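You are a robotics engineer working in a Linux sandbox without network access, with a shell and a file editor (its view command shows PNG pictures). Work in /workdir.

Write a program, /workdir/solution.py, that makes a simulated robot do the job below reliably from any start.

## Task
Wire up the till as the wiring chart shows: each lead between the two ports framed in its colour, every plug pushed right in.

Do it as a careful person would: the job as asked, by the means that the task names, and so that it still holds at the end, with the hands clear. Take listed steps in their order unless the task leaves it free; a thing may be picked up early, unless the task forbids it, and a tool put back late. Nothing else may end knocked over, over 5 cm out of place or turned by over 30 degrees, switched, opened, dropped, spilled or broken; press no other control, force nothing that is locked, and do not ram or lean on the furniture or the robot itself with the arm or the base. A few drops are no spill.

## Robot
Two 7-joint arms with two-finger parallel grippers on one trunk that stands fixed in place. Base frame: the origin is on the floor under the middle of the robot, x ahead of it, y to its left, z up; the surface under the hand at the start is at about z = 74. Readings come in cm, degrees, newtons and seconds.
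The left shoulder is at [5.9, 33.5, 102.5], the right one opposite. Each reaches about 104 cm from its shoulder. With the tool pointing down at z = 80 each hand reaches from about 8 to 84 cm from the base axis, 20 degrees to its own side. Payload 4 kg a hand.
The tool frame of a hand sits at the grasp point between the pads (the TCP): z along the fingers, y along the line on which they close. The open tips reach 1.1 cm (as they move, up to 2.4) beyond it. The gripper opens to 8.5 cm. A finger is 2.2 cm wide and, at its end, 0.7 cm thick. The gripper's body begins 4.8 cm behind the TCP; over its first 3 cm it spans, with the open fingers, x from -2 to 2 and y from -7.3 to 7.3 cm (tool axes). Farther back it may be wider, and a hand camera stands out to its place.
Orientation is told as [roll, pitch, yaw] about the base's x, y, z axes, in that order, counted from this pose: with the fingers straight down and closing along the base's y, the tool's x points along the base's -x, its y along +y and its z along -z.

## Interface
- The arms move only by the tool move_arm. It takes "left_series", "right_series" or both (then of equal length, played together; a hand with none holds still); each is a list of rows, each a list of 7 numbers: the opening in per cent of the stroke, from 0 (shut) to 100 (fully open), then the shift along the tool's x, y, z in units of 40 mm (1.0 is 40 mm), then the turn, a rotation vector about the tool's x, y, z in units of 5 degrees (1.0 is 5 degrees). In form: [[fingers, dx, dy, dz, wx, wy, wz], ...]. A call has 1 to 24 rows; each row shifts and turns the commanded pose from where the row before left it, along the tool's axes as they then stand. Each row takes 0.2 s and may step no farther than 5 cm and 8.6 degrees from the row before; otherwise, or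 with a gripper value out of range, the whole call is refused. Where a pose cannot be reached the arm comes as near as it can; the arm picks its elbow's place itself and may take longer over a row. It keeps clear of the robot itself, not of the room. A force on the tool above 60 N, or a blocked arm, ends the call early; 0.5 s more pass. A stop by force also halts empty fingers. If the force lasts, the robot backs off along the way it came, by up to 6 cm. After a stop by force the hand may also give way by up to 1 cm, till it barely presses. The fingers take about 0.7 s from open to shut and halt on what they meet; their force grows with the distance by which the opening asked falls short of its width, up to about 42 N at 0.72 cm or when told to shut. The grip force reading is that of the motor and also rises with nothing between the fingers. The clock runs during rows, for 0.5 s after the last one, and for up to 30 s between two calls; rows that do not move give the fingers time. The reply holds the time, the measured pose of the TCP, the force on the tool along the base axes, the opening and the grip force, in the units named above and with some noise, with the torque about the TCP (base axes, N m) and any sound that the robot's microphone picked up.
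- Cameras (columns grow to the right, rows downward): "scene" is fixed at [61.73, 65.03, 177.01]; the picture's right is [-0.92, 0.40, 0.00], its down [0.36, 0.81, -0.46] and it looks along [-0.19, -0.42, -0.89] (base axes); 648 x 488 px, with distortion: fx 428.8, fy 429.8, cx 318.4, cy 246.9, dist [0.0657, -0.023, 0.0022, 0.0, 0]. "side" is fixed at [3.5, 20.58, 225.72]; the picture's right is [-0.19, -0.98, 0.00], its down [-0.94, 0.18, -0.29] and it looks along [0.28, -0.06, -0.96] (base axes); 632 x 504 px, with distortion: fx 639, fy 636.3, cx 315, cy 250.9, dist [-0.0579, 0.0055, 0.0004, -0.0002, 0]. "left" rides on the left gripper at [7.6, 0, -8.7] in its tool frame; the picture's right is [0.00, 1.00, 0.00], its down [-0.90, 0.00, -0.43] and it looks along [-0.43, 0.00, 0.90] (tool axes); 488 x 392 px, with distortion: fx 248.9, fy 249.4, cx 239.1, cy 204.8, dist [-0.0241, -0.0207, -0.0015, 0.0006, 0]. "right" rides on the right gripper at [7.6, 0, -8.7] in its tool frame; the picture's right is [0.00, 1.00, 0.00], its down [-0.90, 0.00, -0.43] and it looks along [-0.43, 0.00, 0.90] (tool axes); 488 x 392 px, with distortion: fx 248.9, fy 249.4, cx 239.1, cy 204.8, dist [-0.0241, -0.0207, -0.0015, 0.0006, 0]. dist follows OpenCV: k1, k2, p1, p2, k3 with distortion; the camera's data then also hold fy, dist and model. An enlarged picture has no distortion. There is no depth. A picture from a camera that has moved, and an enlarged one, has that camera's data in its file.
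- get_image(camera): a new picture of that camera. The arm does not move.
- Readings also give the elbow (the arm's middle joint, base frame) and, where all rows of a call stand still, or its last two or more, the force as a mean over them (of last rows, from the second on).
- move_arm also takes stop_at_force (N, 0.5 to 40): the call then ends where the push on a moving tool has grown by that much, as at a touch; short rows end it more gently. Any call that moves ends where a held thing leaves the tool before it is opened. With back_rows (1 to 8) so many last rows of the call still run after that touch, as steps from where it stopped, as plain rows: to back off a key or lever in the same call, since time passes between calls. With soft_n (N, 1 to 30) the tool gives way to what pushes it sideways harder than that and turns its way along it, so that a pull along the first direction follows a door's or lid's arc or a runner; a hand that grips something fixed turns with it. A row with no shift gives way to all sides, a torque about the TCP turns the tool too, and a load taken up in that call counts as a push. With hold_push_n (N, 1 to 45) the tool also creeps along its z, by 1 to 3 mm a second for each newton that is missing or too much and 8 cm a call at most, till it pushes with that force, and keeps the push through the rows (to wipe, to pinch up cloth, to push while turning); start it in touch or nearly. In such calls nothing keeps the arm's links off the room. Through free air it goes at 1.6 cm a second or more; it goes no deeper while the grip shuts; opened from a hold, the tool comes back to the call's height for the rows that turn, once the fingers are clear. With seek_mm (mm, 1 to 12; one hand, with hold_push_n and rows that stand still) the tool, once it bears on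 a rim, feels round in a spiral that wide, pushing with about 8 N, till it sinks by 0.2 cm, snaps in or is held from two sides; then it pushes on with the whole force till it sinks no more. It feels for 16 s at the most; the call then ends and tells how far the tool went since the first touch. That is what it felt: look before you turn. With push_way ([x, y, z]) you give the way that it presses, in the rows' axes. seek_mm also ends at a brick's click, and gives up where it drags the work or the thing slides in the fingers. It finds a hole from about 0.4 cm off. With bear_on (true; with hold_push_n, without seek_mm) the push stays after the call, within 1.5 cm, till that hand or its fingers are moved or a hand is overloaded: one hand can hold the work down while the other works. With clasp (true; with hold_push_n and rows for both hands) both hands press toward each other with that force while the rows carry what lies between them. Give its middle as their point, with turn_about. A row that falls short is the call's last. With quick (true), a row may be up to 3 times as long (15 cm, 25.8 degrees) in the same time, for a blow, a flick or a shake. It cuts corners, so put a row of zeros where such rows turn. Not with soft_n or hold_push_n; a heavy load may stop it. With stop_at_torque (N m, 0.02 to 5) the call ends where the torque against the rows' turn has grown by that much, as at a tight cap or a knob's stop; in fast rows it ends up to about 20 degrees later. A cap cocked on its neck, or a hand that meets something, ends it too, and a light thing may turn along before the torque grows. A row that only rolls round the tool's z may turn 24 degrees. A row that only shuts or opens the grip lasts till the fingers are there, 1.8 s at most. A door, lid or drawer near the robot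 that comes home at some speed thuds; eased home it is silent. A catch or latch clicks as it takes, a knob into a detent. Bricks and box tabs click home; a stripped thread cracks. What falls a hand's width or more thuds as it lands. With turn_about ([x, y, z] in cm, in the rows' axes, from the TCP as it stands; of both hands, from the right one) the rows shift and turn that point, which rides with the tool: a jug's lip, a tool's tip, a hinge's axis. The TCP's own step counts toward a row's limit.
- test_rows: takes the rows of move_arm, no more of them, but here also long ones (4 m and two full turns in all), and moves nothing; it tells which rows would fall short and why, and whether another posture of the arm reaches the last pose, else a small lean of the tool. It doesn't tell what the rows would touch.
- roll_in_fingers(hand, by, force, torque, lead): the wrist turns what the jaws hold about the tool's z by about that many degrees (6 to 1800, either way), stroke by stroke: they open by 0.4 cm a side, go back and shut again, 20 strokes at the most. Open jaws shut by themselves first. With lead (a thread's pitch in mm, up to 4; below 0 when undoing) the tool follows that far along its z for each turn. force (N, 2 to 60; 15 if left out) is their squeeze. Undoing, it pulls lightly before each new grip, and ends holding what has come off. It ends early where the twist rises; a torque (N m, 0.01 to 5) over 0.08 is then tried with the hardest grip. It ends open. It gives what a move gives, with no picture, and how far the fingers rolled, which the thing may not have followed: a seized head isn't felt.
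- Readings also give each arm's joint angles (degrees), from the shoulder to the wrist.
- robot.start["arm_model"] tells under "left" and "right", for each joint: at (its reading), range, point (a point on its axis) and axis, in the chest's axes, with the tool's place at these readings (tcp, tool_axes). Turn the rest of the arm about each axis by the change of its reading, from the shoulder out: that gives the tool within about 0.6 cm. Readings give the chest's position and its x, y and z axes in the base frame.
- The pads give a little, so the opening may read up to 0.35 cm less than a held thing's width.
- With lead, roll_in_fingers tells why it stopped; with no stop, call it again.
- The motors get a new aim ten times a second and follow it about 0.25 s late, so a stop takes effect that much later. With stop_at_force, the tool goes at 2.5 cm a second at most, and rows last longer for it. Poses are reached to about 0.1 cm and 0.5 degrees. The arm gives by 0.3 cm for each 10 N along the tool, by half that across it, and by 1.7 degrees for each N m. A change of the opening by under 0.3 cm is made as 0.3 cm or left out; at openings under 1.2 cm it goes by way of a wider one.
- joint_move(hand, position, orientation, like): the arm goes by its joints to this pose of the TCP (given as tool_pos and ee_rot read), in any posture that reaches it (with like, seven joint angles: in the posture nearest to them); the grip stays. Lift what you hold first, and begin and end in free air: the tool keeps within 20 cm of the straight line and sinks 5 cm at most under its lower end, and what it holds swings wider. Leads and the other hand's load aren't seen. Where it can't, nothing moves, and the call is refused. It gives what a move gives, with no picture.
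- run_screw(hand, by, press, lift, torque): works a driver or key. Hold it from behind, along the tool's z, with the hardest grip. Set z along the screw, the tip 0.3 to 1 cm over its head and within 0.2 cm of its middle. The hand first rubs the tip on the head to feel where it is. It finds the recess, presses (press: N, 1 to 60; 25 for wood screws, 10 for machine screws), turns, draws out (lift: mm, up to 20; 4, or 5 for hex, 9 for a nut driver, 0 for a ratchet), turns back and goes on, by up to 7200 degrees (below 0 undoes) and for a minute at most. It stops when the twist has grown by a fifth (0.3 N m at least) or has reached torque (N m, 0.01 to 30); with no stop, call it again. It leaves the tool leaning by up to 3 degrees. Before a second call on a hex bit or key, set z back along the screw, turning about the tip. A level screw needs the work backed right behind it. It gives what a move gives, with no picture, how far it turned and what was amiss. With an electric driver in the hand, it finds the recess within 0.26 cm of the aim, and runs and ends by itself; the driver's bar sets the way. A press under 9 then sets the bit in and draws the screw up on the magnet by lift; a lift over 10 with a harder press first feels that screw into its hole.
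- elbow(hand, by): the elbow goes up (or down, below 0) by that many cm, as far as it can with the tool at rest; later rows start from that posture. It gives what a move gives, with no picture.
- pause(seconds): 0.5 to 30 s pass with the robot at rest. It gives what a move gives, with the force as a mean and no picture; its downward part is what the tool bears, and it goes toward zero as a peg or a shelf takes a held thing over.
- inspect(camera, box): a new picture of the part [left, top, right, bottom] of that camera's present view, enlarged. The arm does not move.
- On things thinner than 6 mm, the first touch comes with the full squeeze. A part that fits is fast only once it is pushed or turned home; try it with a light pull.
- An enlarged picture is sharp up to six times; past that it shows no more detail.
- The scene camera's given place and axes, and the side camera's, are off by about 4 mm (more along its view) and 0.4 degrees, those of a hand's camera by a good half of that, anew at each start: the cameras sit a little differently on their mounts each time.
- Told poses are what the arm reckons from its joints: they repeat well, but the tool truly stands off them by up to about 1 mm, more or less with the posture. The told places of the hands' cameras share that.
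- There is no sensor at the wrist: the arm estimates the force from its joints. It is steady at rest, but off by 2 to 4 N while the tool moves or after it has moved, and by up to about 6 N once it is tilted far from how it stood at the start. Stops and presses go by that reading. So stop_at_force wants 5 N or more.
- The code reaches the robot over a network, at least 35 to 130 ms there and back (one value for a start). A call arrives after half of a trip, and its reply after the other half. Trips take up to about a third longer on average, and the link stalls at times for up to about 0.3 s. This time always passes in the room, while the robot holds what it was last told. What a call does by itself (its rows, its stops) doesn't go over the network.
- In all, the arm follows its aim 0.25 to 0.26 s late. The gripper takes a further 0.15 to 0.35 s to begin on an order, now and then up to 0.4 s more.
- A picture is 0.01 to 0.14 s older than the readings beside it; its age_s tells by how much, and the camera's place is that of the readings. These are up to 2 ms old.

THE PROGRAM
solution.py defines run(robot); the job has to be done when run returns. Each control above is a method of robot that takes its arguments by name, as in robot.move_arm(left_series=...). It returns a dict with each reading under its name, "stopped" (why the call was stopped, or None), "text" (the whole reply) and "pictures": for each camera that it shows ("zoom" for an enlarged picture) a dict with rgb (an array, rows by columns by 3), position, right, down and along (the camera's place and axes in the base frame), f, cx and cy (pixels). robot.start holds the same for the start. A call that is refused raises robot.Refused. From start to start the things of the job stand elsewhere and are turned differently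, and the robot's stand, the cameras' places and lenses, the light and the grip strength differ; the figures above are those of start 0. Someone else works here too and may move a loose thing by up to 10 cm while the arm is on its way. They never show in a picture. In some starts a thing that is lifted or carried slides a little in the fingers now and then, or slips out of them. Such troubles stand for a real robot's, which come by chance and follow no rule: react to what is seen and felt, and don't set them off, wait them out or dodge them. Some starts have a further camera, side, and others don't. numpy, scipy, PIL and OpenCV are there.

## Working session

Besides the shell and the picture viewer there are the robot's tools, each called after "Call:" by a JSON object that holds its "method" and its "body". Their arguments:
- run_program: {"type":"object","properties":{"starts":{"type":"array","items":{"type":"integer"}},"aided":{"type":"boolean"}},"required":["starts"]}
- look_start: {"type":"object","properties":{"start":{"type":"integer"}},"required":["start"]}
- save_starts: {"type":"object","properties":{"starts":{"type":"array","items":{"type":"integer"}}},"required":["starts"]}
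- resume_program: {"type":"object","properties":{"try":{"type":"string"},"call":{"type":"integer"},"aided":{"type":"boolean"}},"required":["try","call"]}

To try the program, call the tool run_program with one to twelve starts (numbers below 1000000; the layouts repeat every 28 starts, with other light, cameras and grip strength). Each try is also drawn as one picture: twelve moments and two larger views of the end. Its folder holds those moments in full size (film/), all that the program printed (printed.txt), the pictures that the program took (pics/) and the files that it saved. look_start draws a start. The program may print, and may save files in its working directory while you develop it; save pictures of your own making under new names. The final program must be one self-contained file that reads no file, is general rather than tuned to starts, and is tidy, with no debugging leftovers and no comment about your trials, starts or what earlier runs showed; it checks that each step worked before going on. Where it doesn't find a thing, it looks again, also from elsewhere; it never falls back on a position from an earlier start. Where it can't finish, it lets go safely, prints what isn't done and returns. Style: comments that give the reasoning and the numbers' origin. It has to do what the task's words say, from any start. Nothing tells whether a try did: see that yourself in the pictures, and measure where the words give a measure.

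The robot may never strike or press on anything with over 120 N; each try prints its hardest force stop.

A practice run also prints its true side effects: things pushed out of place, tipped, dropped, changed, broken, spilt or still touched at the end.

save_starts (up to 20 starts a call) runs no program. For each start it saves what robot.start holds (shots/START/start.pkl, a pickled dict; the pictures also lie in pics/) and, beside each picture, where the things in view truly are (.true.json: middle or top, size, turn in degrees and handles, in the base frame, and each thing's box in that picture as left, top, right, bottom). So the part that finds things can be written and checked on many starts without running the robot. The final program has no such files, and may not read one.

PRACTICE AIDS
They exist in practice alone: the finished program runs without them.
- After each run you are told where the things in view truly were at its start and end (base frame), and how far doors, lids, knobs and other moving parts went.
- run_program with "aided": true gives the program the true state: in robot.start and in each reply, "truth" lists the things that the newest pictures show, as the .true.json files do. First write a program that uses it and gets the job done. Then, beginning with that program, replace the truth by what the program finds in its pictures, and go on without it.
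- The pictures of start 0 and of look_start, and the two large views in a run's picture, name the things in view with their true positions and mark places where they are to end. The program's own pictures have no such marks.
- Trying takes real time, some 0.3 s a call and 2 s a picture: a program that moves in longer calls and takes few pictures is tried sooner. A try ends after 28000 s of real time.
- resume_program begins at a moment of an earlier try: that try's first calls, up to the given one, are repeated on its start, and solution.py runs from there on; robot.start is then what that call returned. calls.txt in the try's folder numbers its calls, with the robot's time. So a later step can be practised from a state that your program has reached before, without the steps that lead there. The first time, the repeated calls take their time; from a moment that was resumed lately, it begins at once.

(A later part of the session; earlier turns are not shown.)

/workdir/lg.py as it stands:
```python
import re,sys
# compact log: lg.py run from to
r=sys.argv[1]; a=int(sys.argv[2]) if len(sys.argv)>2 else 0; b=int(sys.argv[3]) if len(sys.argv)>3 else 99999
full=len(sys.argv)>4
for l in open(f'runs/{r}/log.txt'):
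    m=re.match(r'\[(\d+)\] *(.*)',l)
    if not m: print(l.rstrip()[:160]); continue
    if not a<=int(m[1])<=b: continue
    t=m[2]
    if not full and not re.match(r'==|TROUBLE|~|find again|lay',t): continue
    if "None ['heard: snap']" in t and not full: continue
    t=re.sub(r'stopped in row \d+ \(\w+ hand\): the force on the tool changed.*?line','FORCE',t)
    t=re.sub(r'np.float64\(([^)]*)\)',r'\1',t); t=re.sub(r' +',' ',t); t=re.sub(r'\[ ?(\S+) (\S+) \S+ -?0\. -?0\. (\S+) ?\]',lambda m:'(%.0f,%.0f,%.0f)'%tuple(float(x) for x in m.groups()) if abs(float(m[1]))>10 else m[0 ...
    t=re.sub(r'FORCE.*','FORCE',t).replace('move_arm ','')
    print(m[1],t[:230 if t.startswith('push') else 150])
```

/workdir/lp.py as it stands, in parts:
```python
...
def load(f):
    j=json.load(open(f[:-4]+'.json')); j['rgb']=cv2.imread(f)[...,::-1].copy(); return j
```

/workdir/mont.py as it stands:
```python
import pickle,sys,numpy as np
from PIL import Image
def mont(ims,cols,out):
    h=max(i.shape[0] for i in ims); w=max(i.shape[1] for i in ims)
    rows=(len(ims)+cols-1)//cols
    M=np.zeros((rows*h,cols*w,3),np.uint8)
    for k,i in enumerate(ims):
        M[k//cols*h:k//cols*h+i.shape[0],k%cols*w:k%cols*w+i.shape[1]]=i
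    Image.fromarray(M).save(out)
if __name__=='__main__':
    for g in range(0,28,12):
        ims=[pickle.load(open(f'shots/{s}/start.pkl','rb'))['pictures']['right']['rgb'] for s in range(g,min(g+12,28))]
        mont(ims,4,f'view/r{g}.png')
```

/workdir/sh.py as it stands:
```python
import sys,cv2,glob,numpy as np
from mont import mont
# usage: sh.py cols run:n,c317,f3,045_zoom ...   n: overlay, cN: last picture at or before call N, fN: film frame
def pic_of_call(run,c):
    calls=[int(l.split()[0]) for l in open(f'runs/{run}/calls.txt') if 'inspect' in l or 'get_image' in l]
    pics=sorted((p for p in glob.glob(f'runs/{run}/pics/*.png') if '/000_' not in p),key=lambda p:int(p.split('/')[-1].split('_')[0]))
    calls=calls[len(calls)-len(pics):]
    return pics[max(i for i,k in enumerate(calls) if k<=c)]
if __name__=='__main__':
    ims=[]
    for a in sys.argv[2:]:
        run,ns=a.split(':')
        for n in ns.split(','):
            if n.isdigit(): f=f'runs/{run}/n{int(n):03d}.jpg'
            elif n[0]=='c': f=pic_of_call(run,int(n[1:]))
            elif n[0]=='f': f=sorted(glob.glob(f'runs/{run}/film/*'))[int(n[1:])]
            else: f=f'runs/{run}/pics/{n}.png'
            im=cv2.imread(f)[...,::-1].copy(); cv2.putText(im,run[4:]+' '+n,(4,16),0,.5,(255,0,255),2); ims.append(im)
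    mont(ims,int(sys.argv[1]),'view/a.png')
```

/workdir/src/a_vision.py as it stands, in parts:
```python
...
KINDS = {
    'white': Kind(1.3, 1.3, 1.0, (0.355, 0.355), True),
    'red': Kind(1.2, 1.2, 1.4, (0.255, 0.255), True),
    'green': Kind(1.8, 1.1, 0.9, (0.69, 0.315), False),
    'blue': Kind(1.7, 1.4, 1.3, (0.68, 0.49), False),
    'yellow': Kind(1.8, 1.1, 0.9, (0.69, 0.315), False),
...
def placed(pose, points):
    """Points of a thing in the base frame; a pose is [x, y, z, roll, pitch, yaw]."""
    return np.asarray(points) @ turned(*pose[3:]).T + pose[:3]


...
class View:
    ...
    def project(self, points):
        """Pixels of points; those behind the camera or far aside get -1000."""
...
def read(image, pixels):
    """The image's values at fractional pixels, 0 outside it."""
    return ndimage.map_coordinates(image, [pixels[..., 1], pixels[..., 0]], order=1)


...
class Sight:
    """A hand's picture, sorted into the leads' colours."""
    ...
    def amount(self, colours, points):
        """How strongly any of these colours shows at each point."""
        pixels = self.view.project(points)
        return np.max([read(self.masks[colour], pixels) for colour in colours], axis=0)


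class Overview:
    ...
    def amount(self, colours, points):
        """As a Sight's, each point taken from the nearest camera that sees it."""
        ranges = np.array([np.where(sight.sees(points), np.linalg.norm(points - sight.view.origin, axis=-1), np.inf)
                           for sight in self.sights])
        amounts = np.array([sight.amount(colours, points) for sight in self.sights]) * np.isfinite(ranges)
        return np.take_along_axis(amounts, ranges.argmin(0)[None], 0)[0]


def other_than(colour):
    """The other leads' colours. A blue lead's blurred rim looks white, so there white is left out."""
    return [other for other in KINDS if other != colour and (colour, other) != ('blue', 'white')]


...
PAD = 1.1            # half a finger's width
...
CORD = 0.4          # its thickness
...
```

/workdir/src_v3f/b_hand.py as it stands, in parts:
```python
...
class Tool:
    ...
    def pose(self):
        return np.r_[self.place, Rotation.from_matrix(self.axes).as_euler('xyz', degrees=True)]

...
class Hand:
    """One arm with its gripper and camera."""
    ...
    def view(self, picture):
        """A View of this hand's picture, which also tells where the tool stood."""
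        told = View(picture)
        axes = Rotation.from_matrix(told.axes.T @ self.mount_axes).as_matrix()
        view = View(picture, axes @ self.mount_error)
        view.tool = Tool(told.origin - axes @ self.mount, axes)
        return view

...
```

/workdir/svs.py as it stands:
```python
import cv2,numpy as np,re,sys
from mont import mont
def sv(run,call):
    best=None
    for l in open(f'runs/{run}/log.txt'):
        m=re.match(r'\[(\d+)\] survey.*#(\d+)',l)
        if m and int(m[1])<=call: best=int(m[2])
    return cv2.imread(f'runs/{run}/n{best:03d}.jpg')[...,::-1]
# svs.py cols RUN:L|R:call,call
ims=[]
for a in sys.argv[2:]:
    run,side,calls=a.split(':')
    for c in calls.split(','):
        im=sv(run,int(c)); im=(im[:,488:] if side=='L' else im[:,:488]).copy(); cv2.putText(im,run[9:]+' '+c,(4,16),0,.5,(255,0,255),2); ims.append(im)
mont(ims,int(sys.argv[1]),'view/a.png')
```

```bash
cd /workdir && python lg.py 040_start205 | cut -c1-210 | head -90
```

```text
41 == green ('right', -12.0, True) (49,-12,12) (61,-16,0) 
87 == green ('left', -12.0, True) (48,-2,36) (60,5,1) 
140 == white ('right', -12.0, True) (57,-31,-36) (62,-6,-0) 
181 == white ('right', -12.0, True) (51,-39,-72) (61,-35,-0) 
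226 == red ('right', -12.0, True) (54,4,0) (61,-25,-0) 
281 == red ('left', -12.0, True) (53,7,60) (62,-0,-0) 
334 == yellow ('left', -12.0, True) (47,15,-6) (62,16,-0) 
380 == yellow ('left', -12.0, True) (49,26,24) (61,41,1) 
424 == blue ('left', -12.0, True) (50,38,-12) (62,11,-0) 
441 ~ FORCE
475 == blue ('left', -12.0, True) (51,44,66) (60,28,4) 
490 ~ FORCE
491 ~ FORCE
497 TROUBLE the left arm stopped: FORCE
503 == drag blue (52,44,66) hidden False hooks {} grips 12 first True 
535 == blue ('left', -12.0, True) (49,37,48) (60,28,4) 
550 ~ FORCE
551 ~ FORCE
557 TROUBLE the left arm stopped: FORCE
563 == drag blue (48,38,54) hidden False hooks {} grips 12 first True 
595 == blue ('left', -12.0, True) (41,33,60) (60,28,4) 
610 ~ FORCE
611 ~ FORCE
617 TROUBLE the left arm stopped: FORCE
623 == drag blue (41,33,66) hidden False hooks {} grips 12 first True 
655 == blue ('left', -12.0, True) (39,28,66) (60,28,4) 
670 ~ FORCE
671 ~ FORCE
677 TROUBLE the left arm stopped: FORCE
683 == drag blue (39,28,66) hidden False hooks {} grips 12 first True 
715 == blue ('left', -12.0, True) (34,24,102) (60,28,4) 
730 ~ FORCE
731 ~ FORCE
737 TROUBLE the left arm stopped: FORCE
743 == drag blue (34,24,90) hidden False hooks {} grips 12 first True 
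779 == blue ('left', -12.0, True) (34,17,90) (60,28,4) 
794 ~ FORCE
795 ~ FORCE
796 ~ FORCE
797 ~ FORCE
801 TROUBLE the left arm stopped: FORCE
807 == drag blue (57,27,18) hidden False hooks {} grips 11 first True 
872 == blue ('left', -12.0, True) (44,18,78) (60,28,4) 
886 ~ FORCE
887 ~ FORCE
893 TROUBLE the left arm stopped: FORCE
898 ~ None ['heard: pop'] 
899 == drag blue (49,38,66) hidden False hooks {} grips 12 first True 
912 ~ FORCE
913 ~ FORCE
918 TROUBLE the left arm stopped: FORCE
```

View /workdir/runs/040_start205/film.png

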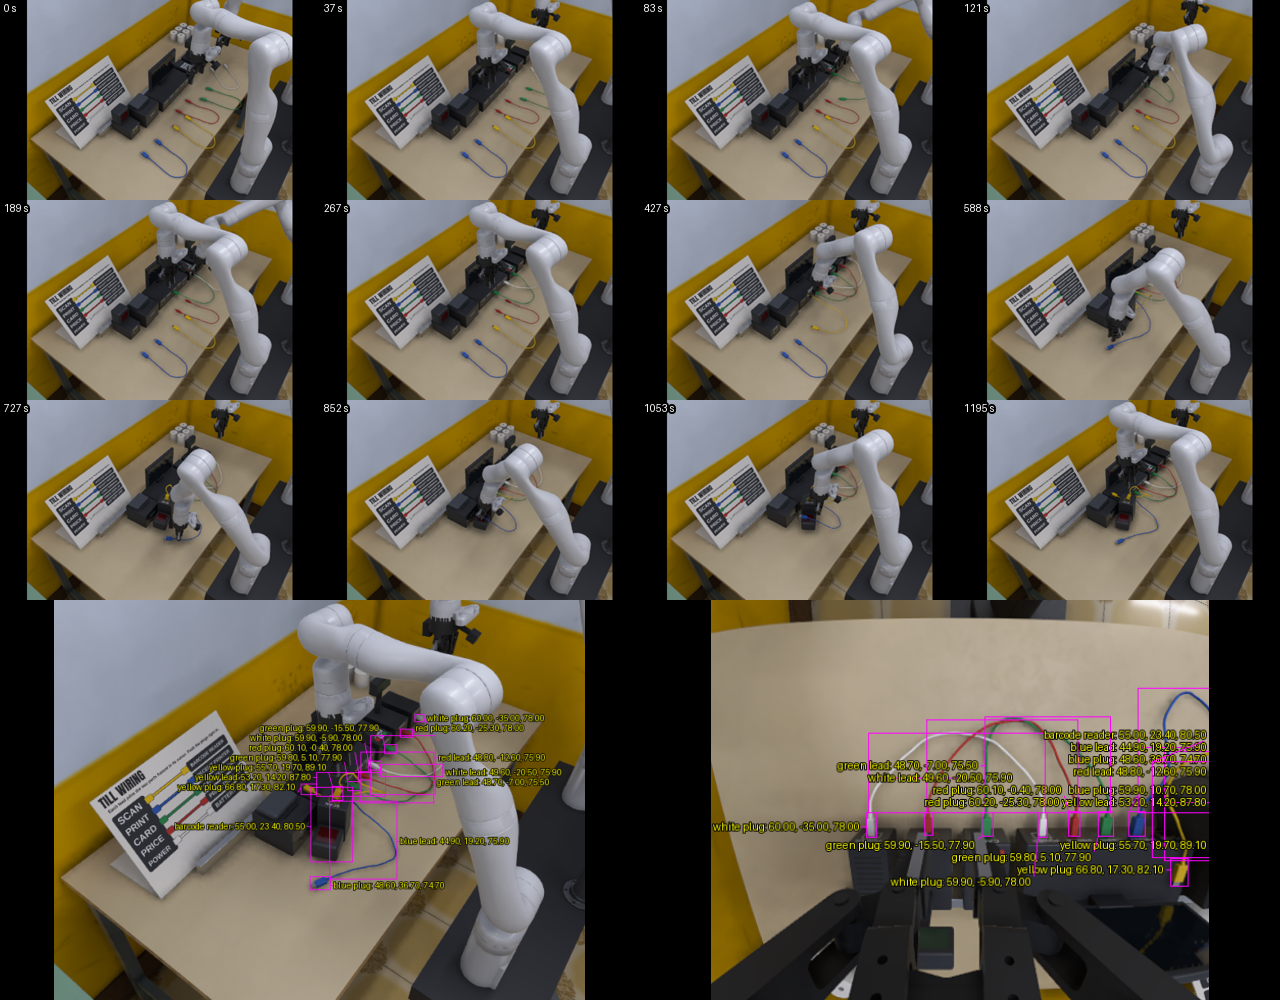

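```bash
cd /workdir && python lg.py 040_start205 375 505 full | cut -c1-260 | head -70; python svs.py 2 040_start205:L:423,474,502,534
```

```text
379 survey 2 y(49,26,24|1.1|46) b(51,37,-6|1.1|47) b(51,48,0|1.1|48) #71
379 costs b37:2.3 b48:24.3 y26:1.7 
380 == yellow ('left', -12.0, True) (49,26,24) (61,41,1) 
385 close yellow (49,26,23) 0.86 moved 0.03 1.42 [0.0, 0.0, 0.0, 0.0] #72
388 jaws yellow #73
391 grasp yellow 2.30 None gap 1.80 [0.9 0. 0.6] off [ 0.05 -0.02 -0. ] [ 0.05 0. -0.01] covered 0.000 #74
396 dip -0.78 0.62 
396 held 1.80 slid [ 0.01 -0.01 -0. ] #75
396 gap port [ 0.04 0.19 0. 0. 0. -0.11] 1.00 #76
408 ~ None ['heard: snap'] 
408 push -0.74/4,0,1(0.07 -0.03 0) -0.65/6,0,2(0.08 -0.04 1) -0.37/8,1,2(0.07 -0.01 1) -0.24/11,0,3(0.04 -0.03 1) 0.08/11,1,4(0.12 -0.01 1) 0.26/12,0,4(0.12 -0.03 1) heard: snap [0. 0. 0.04] swivel 0.00 1.80 
417 seat port 1 [ 0.12 -0.05 0. 0. 0. -0.66] 0.79 #77
417 seat plug [ 0.04 -0. 0. 0. 0. 0.72] 1.00 #78
423 survey 2 b(50,38,-12|0.7|47) b(51,47,-6|1.1|48) #79
423 costs b38:2.3 b47:22.3y 
424 == blue ('left', -12.0, True) (50,38,-12) (62,11,-0) 
429 close blue (50,37,-6) 0.61 moved 0.81 6.49 [0.097, 0.091, 0.103, 0.09] #80
437 jaws blue #81
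440 grasp blue 2.00 2.40 gap 1.71 [0.9 1.6 5.3] off [0.03 0.1 0.22] [ 0.18 0.07 -0.02] covered 0.000 #82
441 ~ FORCE
446 dip -5.47 0.60 
446 held 1.77 slid [ 0.07 -0.07 -0. ] #83
446 gap port [-0.07 0.01 0. 0. 0. 0.89] 0.95 #84
459 ~ None ['heard: snap'] 
459 push -1.06/-0,1,-1(0.00 0.03 0) -0.97/5,2,3(0.05 -0.01 0) -0.96/9,3,5(0.05 -0.01 1) -0.94/14,4,6(0.03 -0.05 1) -0.47/10,1,3(0.00 -0.10 1) -0.38/15,3,4(0.01 -0.08 1) -0.32/19,3,6(0.02 -0.12 1) 0.16/14,12,-16(0.05 -0.20 2) heard: sn
468 seat port 1 [ 0.09 0.01 0. 0. 0. -1.22] 0.67 #85
468 seat plug [0.08 0.03 0. 0. 0. 0.04] 0.92 #86
474 survey 2 b(51,44,66|1.1|47) #87
474 costs b44:-0.2y 
475 == blue ('left', -12.0, True) (51,44,66) (60,28,4) 
480 close blue (51,44,67) 0.77 moved 0.14 0.88 [0.0, 0.0, 0.0, 0.0] #88
483 jaws blue #89
486 grasp blue 2.30 None gap 1.68 [-0.4 -0.9 0.9] off [ 0.03 -0.09 0.03] [-0.01 0.01 -0.03] covered 0.000 #90
490 ~ FORCE
491 ~ FORCE
497 TROUBLE the left arm stopped: FORCE
503 survey 2 b(52,44,66|1.1|47) #91
503 costs b44:0.3y 
503 == drag blue (52,44,66) hidden False hooks {} grips 12 first True 
```

View /workdir/view/a.png

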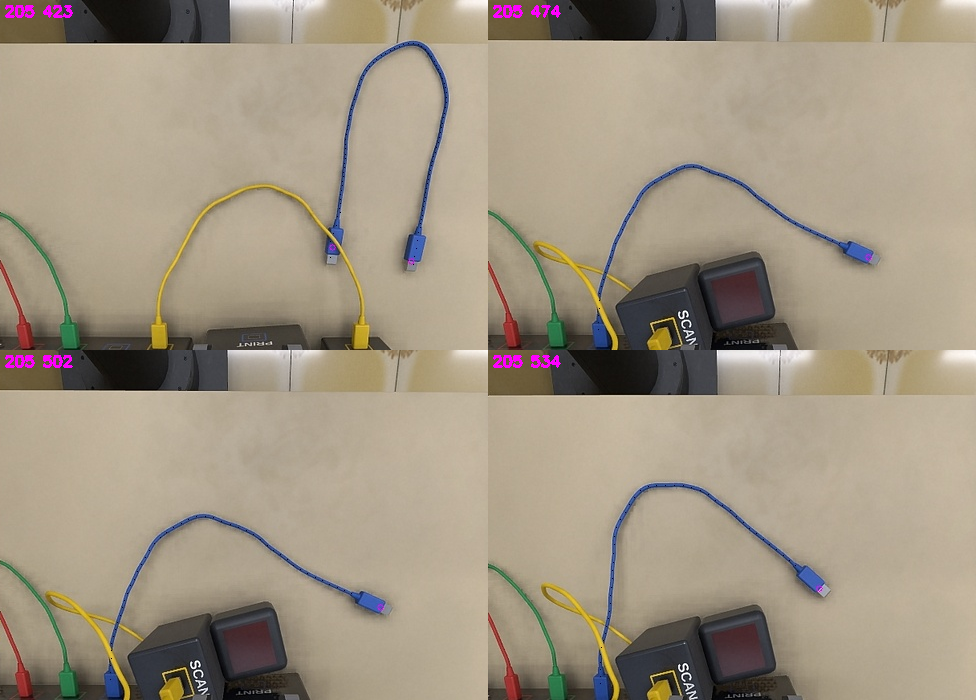

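```bash
cd /workdir && python sh.py 2 040_start205:80,81,82,83; sed -n 436,447p runs/040_start205/calls.txt | cut -c1-200
```

```text
436 526.9 s move_arm
437 527.0 s inspect
438 528.8 s move_arm
439 534.4 s move_arm
440 534.4 s inspect
441 536.0 s move_arm
442 537.7 s move_arm
443 541.8 s move_arm
444 553.9 s move_arm
445 558.0 s move_arm
446 558.0 s inspect
447 558.2 s test_rows
```

View /workdir/view/a.png

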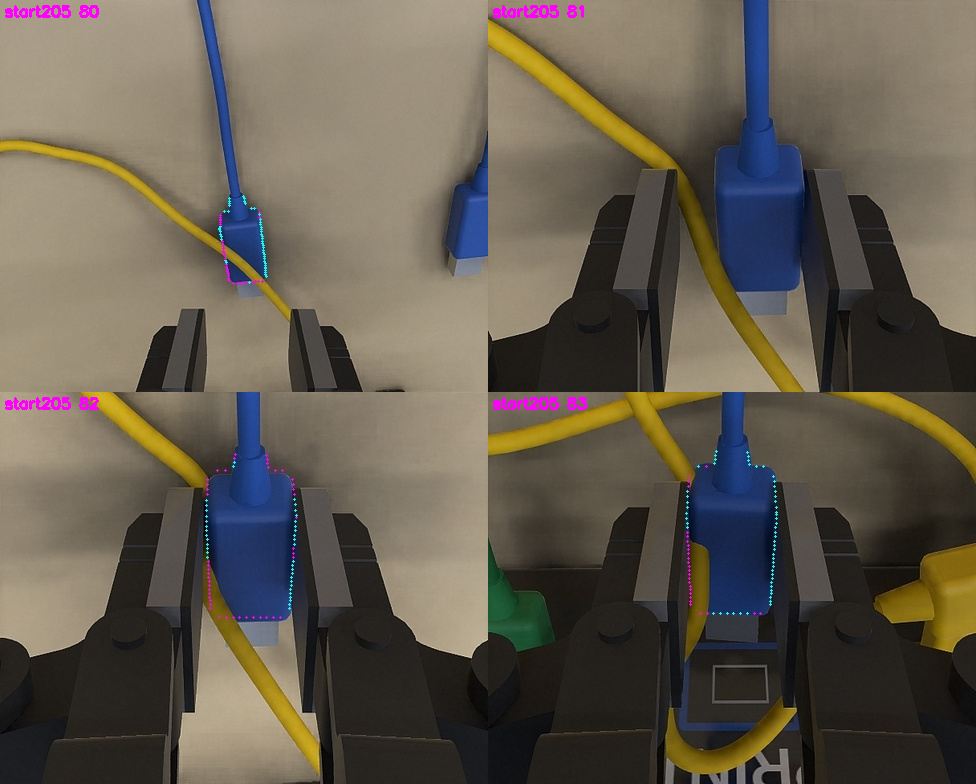

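```bash
cd /workdir && cat t_jaws.py; ls runs/040_start205/pics | sed -n '1,6p;200,206p'; cat lib0.py | head -40; df -h /workdir | tail -1
```

```text
import json,cv2,numpy as np,os
os.chdir('/tmp')
exec(open('/workdir/solution.py').read())
note=lambda *a,**k: print(*a)
def pic(p):
    d=json.load(open(p+'.json')); d['rgb']=cv2.imread(p+'.png')[...,::-1]; return d
import pickle
st=pickle.load(open('/workdir/runs/030_start161/'+sorted(f for f in os.listdir('/workdir/runs/030_start161') if f.startswith('state'))[3],'rb'))
h=Hand.__new__(Hand); vars(h).update(st['hands'][0])
for n,g in ((556,2.59),(559,2.33),(561,2.04)):
    print(in_the_jaws(Sight(h.view(pic('/workdir/runs/031_start161/pics/%d_zoom'%n)),h.white),'green',g))
000_left.json
000_left.png
000_right.json
000_right.png
000_scene.json
000_scene.png
596_zoom.png
611_zoom.json
611_zoom.png
614_zoom.json
614_zoom.png
620_zoom.json
620_zoom.png
import numpy as np, pickle, cv2
from scipy.spatial.transform import Rotation as Rot
R0=np.diag([-1.,1,-1])
def rpy(r,p,y): return Rot.from_euler('xyz',[r,p,y],degrees=True).as_matrix()@R0
class Bot:
    def __init__(s,robot):
        s.r=robot; s.last=robot.start; s.grip={'left':100,'right':100}; s.n=0
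    def pose(s,h): return np.array(s.last[h+'_tool_pos']),rpy(*s.last[h+'_ee_rot'])
    def rows(s,h,p,R,grip,step=4.5,turn=8):
        p0,Ra=s.pose(h); w=Rot.from_matrix(Ra.T@R).as_rotvec()
        n=max(1,int(np.ceil(max(np.linalg.norm(p-p0)/step,np.degrees(np.linalg.norm(w))/turn))))
        out=[]
        for i in range(n):
            Ri=Ra@Rot.from_rotvec(w*i/n).as_matrix()
            out.append([grip,*(Ri.T@(p-p0)/n/4),*(np.degrees(w)/n/5)])
        return [[float(v) for v in r] for r in out]
    def go(s,h,p,R,grip=None,step=4.5,turn=8,**kw):
        if grip is not None: s.grip[h]=grip
        rows=s.rows(h,np.array(p,float),R,s.grip[h],step,turn)
        for i in range(0,len(rows),24):
            s.last=s.r.move_arm(**{h+'_series':rows[i:i+24]},**kw)
            if s.last['stopped']: break
        s.say(h,'go')
        return s.last
    def say(s,h,tag):
        L=s.last
        print(tag,h,'t',L['time'],L[h+'_tool_pos'],L[h+'_ee_rot'],'F',L[h+'_force'],'T',L[h+'_wrist_torque'],'gap',L[h+'_finger_gap'],L[h+'_grasp_force'],'stop',L['stopped'])
    def pic(s,h,name,box=None):
        r=s.r.get_image(camera=h) if box is None else s.r.inspect(camera=h,box=box)
        pickle.dump(r,open(name+'.pkl','wb'))
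        return r
def proj(c,P):
    d=np.array(P)-c['position']; z=d@c['along']
    return c['cx']+c['f']*(d@c['right'])/z, c['cy']+c['f']*(d@c['down'])/z
def zoom(b,h,P,name,k=6):
    p,R=b.pose(h)
    c=dict(position=p+R@[7.6,0,-8.7],right=R@[0,1,0],down=R@[-.902,0,-.431],along=R@[-.431,0,.902],f=248.9,cx=239.1,cy=204.8)
    u,v=proj(c,P); w,hh=244/k,196/k
    u=min(max(u,w),488-w); v=min(max(v,hh),392-hh)
    return b.pic(h,name,[int(u-w),int(v-hh),int(u+w),int(v+hh)])
/dev/vda        252G  6.8G   75G   9% /
```

```bash
cd /workdir && ls runs/040_start205/pics | grep png | tr '\n' ' ' | cut -c1-1500; echo; grep -c jaws runs/04*/log.txt runs/034*/log.txt | tr '\n' ' '; grep -h "in the jaws" runs/040*/log.txt; grep -h "grasp" runs/040*/log.txt runs/034*/log.txt runs/030*/log.txt | awk '$5!="None"' | cut -c1-150 | wc -l
```

```text
000_left.png 000_right.png 000_scene.png 000_side.png 007_zoom.png 011_zoom.png 015_right.png 016_zoom.png 017_zoom.png 018_zoom.png 019_zoom.png 020_zoom.png 023_left.png 024_zoom.png 025_zoom.png 026_zoom.png 027_zoom.png 028_zoom.png 034_zoom.png 038_zoom.png 042_zoom.png 045_zoom.png 053_zoom.png 056_zoom.png 060_zoom.png 067_zoom.png 092_zoom.png 095_zoom.png 099_zoom.png 1002_right.png 1003_left.png 109_zoom.png 112_zoom.png 116_zoom.png 123_zoom.png 155_zoom.png 160_zoom.png 163_zoom.png 170_zoom.png 174_zoom.png 177_zoom.png 184_zoom.png 203_zoom.png 207_zoom.png 210_zoom.png 216_zoom.png 220_zoom.png 223_zoom.png 229_zoom.png 250_zoom.png 253_zoom.png 256_zoom.png 265_zoom.png 274_zoom.png 277_zoom.png 283_zoom.png 309_zoom.png 312_zoom.png 315_zoom.png 324_zoom.png 332_zoom.png 335_zoom.png 341_zoom.png 365_zoom.png 370_zoom.png 373_zoom.png 380_zoom.png 383_zoom.png 386_zoom.png 392_zoom.png 416_zoom.png 419_zoom.png 422_zoom.png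 428_zoom.png 431_zoom.png 434_zoom.png 440_zoom.png 462_zoom.png 465_zoom.png 468_zoom.png 474_zoom.png 483_zoom.png 486_zoom.png 493_zoom.png 515_zoom.png 518_zoom.png 521_zoom.png 528_zoom.png 531_zoom.png 534_zoom.png 549_zoom.png 552_zoom.png 558_zoom.png 561_zoom.png 567_zoom.png 581_zoom.png 584_zoom.png 590_zoom.png 593_zoom.png 596_zoom.png 611_zoom.png 614_zoom.png 620_zoom.png 623_zoom.png 629_zoom.png 643_zoom.png 646_zoom.png 652_zoom.png 655_zoom.png 658_zoom.png 673_zoom.png 676_zoom.png 682_zoom.png 685_zoom.png 691_zoom.png

runs/040_start200/log.txt:12 runs/040_start201/log.txt:10 runs/040_start202/log.txt:15 runs/040_start203/log.txt:12 runs/040_start204/log.txt:11 runs/040_start205/log.txt:22 runs/040_start206/log.txt:14 runs/040_start207/log.txt:14 runs/040_start208/log.txt:12 runs/040_start209/log.txt:16 runs/040_start210/log.txt:12 runs/040_start211/log.txt:10 runs/034_start169/log.txt:13 runs/034_start170/log.txt:11 runs/034_start171/log.txt:12 runs/034_start173/log.txt:10 runs/034_start174/log.txt:13 runs/034_start178/log.txt:12 runs/034_start185/log.txt:15 runs/034_start187/log.txt:18 runs/034_start189/log.txt:12 runs/034_start190/log.txt:11 runs/034_start191/log.txt:12 runs/034_start193/log.txt:22 [528]    in the jaws green -1 37 
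56
```

```bash
cd /workdir && cat > jawset.py <<'EOF'
"""Load the jaws/grasp pictures of dev runs."""
import json, cv2, numpy as np, os, re, glob, pickle
_src = ''.join(open('/workdir/src/' + f).read() for f in ('a_vision.py', 'b_hand.py'))
exec(_src)
note = lambda *a, **k: None
def pic(p):
    d = json.load(open(p + '.json')); d['rgb'] = cv2.imread(p + '.png')[..., ::-1]; return d
def cases(run):
    run = '/workdir/runs/' + run
    calls = [int(l.split()[0]) for l in open(run + '/calls.txt') if l.split()[-1] == 'inspect']
    zs = sorted(glob.glob(run + '/pics/*_zoom.png'), key=lambda p: int(os.path.basename(p).split('_')[0]))
    assert len(calls) == len(zs), (run, len(calls), len(zs))
    z = dict(zip(calls, zs))
    st = pickle.load(open(sorted(glob.glob(run + '/state*.pkl'))[0], 'rb'))
    hands = {}
    for n, d in zip(('right', 'left'), st['hands']):
        h = hands[n] = Hand.__new__(Hand); vars(h).update(d)
    name, cord = 'left', False
    for l in open(run + '/log.txt'):
        m = re.match(r'\[(\d+)\] (.*)', l)
        if not m: continue
        call, t = int(m[1]), m[2]
        if t.startswith('== mend'): cord = False
        k = re.match(r"== \w+ \('(\w+)'", t)
        if k: name, cord = k[1], False
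        if t.startswith('pinch '): name, cord = t.split()[1], True
        if t.startswith(('jaws', 'grasp')):
            h = hands[name]; colour = t.split()[1]
            yield dict(run=os.path.basename(run), call=call, what=t.split()[0], colour=colour, cord=cord, text=t, hand=h,
                       gap=(CORD if cord else KINDS[colour].width) + SPARE, path=z[call][:-4], n=int(t.split('#')[-1]))
SPARE = 0.8
def sight_of(c):
    return Sight(c['hand'].view(pic(c['path'])), c['hand'].white)
RUNS = sorted(os.path.basename(p) for p in glob.glob('/workdir/runs/0[34][04]_start*') if 'jaws' in open(p + '/log.txt').read())
EOF
python - <<'EOF'
from jawset import *
c=[c for c in cases('040_start205') if c['n']==81][0]
s=sight_of(c); tool=s.view.tool.pose(); gap=c['gap']; span=np.arange(-PAD,PAD+.01,.1)
im=s.view.rgb.astype(np.uint8).copy(); im=cv2.resize(im,None,fx=2,fy=2)
for side in (1,-1):
    foot=[[x,side*(gap/2-y),2.46] for x in span for y in (.1,.25)]
    pad=[[x,side*gap/2,2.46-z] for x in span for z in (.5,1.)]
    rear=[[PAD,side*(gap/2+.35),z] for z in np.arange(0,2.46,.1)]
    for nm,pts,col in (('foot',foot,(255,0,0)),('pad',pad,(0,255,0)),('rear',rear,(255,0,255))):
        a=s.amount(['yellow'],placed(tool,pts)); print(side,nm,(a>.5).sum())
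        for p in s.view.project(placed(tool,pts)): cv2.circle(im,(int(2*p[0]),int(2*p[1])),2,col,-1)
cv2.imwrite('view/a.png',im[...,::-1])
EOF
```

```text
1 foot 0
1 pad 0
1 rear 0
-1 foot 27
-1 pad 0
-1 rear 3
```

View /workdir/view/a.png

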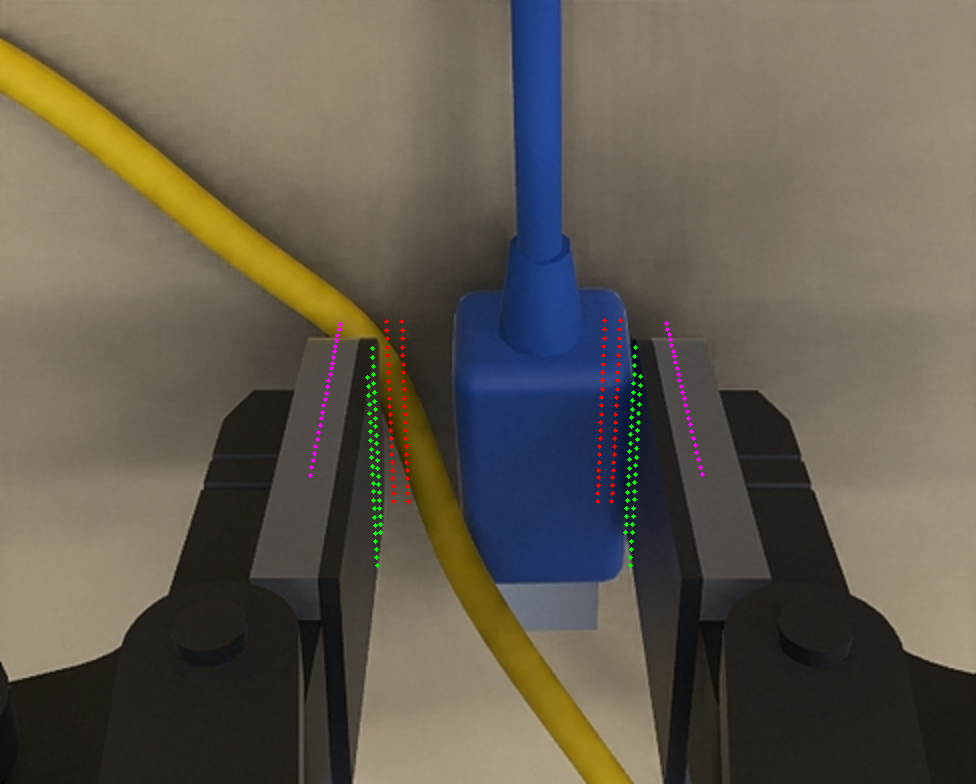

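```bash
cd /workdir && cat > t_j2.py <<'EOF'
from jawset import *
from multiprocessing import Pool
def one(run):
    out=[]
    for c in cases(run):
        s=sight_of(c); tool=s.view.tool.pose(); span=np.arange(-PAD,PAD+.01,.1)
        gap=c['gap'] if c['what']=='jaws' else KINDS[c['colour']].width
        for side,other in product((1,-1),other_than(c['colour'])):
            foot=[[x,side*(gap/2-y),2.46] for x in span for y in (.1,.25)]
            pad=[[x,side*gap/2,2.46-z] for x in span for z in (.5,1.)]
            high=[[x,side*gap/2,2.46-z] for x in span for z in (1.5,2.)]
            rear=[[PAD,side*(gap/2+.35),z] for z in np.arange(0,2.46,.1)]
            short=[[PAD,side*(gap/2+.35),z] for z in np.arange(-1,2.0,.1)]
            v=[int((s.amount([other],placed(tool,p))>.5).sum()) for p in (foot,pad,high,rear,short)]
            if sum(v[:3]): out.append('%s #%d %s %s %s%s %d foot %d pad %d high %d rear %d short %d'%(run,c['n'],c['what'],'cord' if c['cord'] else 'plug',c['colour'][0],other[0],side,*v))
    return out
print(len(RUNS))
with Pool(4) as p:
    for o in p.map(one,RUNS):
        for l in o: print(l)
EOF
nproc; time python t_j2.py
```

```text
2
24
034_start171 #83 jaws plug rg -1 foot 39 pad 0 high 0 rear 0 short 0
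034_start173 #89 jaws plug gr -1 foot 13 pad 12 high 6 rear 8 short 8
034_start173 #90 grasp plug gr 1 foot 4 pad 0 high 0 rear 0 short 0
034_start173 #90 grasp plug gr -1 foot 14 pad 14 high 11 rear 6 short 9
034_start174 #103 jaws plug gr 1 foot 5 pad 0 high 0 rear 1 short 0
034_start174 #103 jaws plug gr -1 foot 14 pad 13 high 2 rear 9 short 9
034_start174 #104 grasp plug gr 1 foot 7 pad 0 high 0 rear 2 short 0
034_start174 #104 grasp plug gr -1 foot 13 pad 10 high 1 rear 9 short 9
034_start185 #57 jaws plug br -1 foot 0 pad 1 high 0 rear 0 short 0
034_start185 #65 jaws plug rg 1 foot 1 pad 0 high 0 rear 7 short 2
034_start185 #66 grasp plug rg 1 foot 7 pad 2 high 0 rear 12 short 8
034_start185 #73 jaws plug yb 1 foot 8 pad 0 high 0 rear 0 short 0
034_start187 #111 jaws cord rg 1 foot 15 pad 0 high 0 rear 0 short 0
034_start187 #129 jaws cord rg 1 foot 13 pad 0 high 0 rear 0 short 0
034_start187 #147 jaws cord rg 1 foot 18 pad 0 high 0 rear 0 short 0
034_start187 #164 jaws cord rg 1 foot 19 pad 0 high 0 rear 0 short 0
034_start187 #181 jaws cord rg 1 foot 18 pad 0 high 0 rear 0 short 0
034_start187 #198 jaws cord rg 1 foot 21 pad 0 high 0 rear 0 short 0
034_start187 #216 jaws cord rg 1 foot 18 pad 0 high 0 rear 0 short 0
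034_start189 #90 jaws plug yb -1 foot 4 pad 0 high 0 rear 6 short 1
034_start189 #91 grasp plug yb -1 foot 2 pad 0 high 0 rear 4 short 0
034_start193 #102 jaws cord yb 1 foot 6 pad 1 high 0 rear 0 short 0
034_start193 #102 jaws cord yb -1 foot 13 pad 1 high 0 rear 0 short 0
040_start200 #81 jaws plug by 1 foot 12 pad 7 high 0 rear 9 short 9
040_start200 #81 jaws plug by -1 foot 12 pad 2 high 0 rear 7 short 2
040_start200 #82 grasp plug by 1 foot 11 pad 8 high 0 rear 9 short 9
040_start200 #82 grasp plug by -1 foot 10 pad 3 high 0 rear 8 short 3
040_start201 #89 jaws plug gr -1 foot 14 pad 13 high 9 rear 8 short 9
040_start201 #90 grasp plug gr 1 foot 4 pad 0 high 0 rear 0 short 0
040_start201 #90 grasp plug gr -1 foot 15 pad 16 high 13 rear 5 short 10
040_start202 #105 jaws plug gr 1 foot 10 pad 2 high 0 rear 7 short 2
040_start202 #105 jaws plug gr -1 foot 12 pad 3 high 0 rear 10 short 7
040_start202 #106 grasp plug gr 1 foot 12 pad 11 high 1 rear 8 short 8
040_start202 #106 grasp plug gr -1 foot 12 pad 13 high 5 rear 9 short 9
040_start205 #81 jaws plug by -1 foot 27 pad 0 high 0 rear 3 short 0
040_start205 #82 grasp plug by -1 foot 1 pad 18 high 0 rear 0 short 0
040_start206 #112 jaws plug ry -1 foot 0 pad 2 high 2 rear 0 short 0
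040_start207 #61 jaws plug gr 1 foot 10 pad 2 high 0 rear 9 short 4
040_start207 #61 jaws plug gr -1 foot 10 pad 2 high 0 rear 8 short 3
040_start207 #62 grasp plug gr 1 foot 8 pad 1 high 0 rear 6 short 1
040_start207 #62 grasp plug gr -1 foot 10 pad 2 high 0 rear 8 short 3
040_start209 #91 jaws plug rg -1 foot 37 pad 0 high 0 rear 0 short 0
040_start209 #94 jaws plug yb 1 foot 9 pad 3 high 0 rear 12 short 9
040_start209 #95 grasp plug yb 1 foot 3 pad 0 high 0 rear 8 short 3
real	0m14.623s
user	0m26.035s
sys	0m0.543s
```

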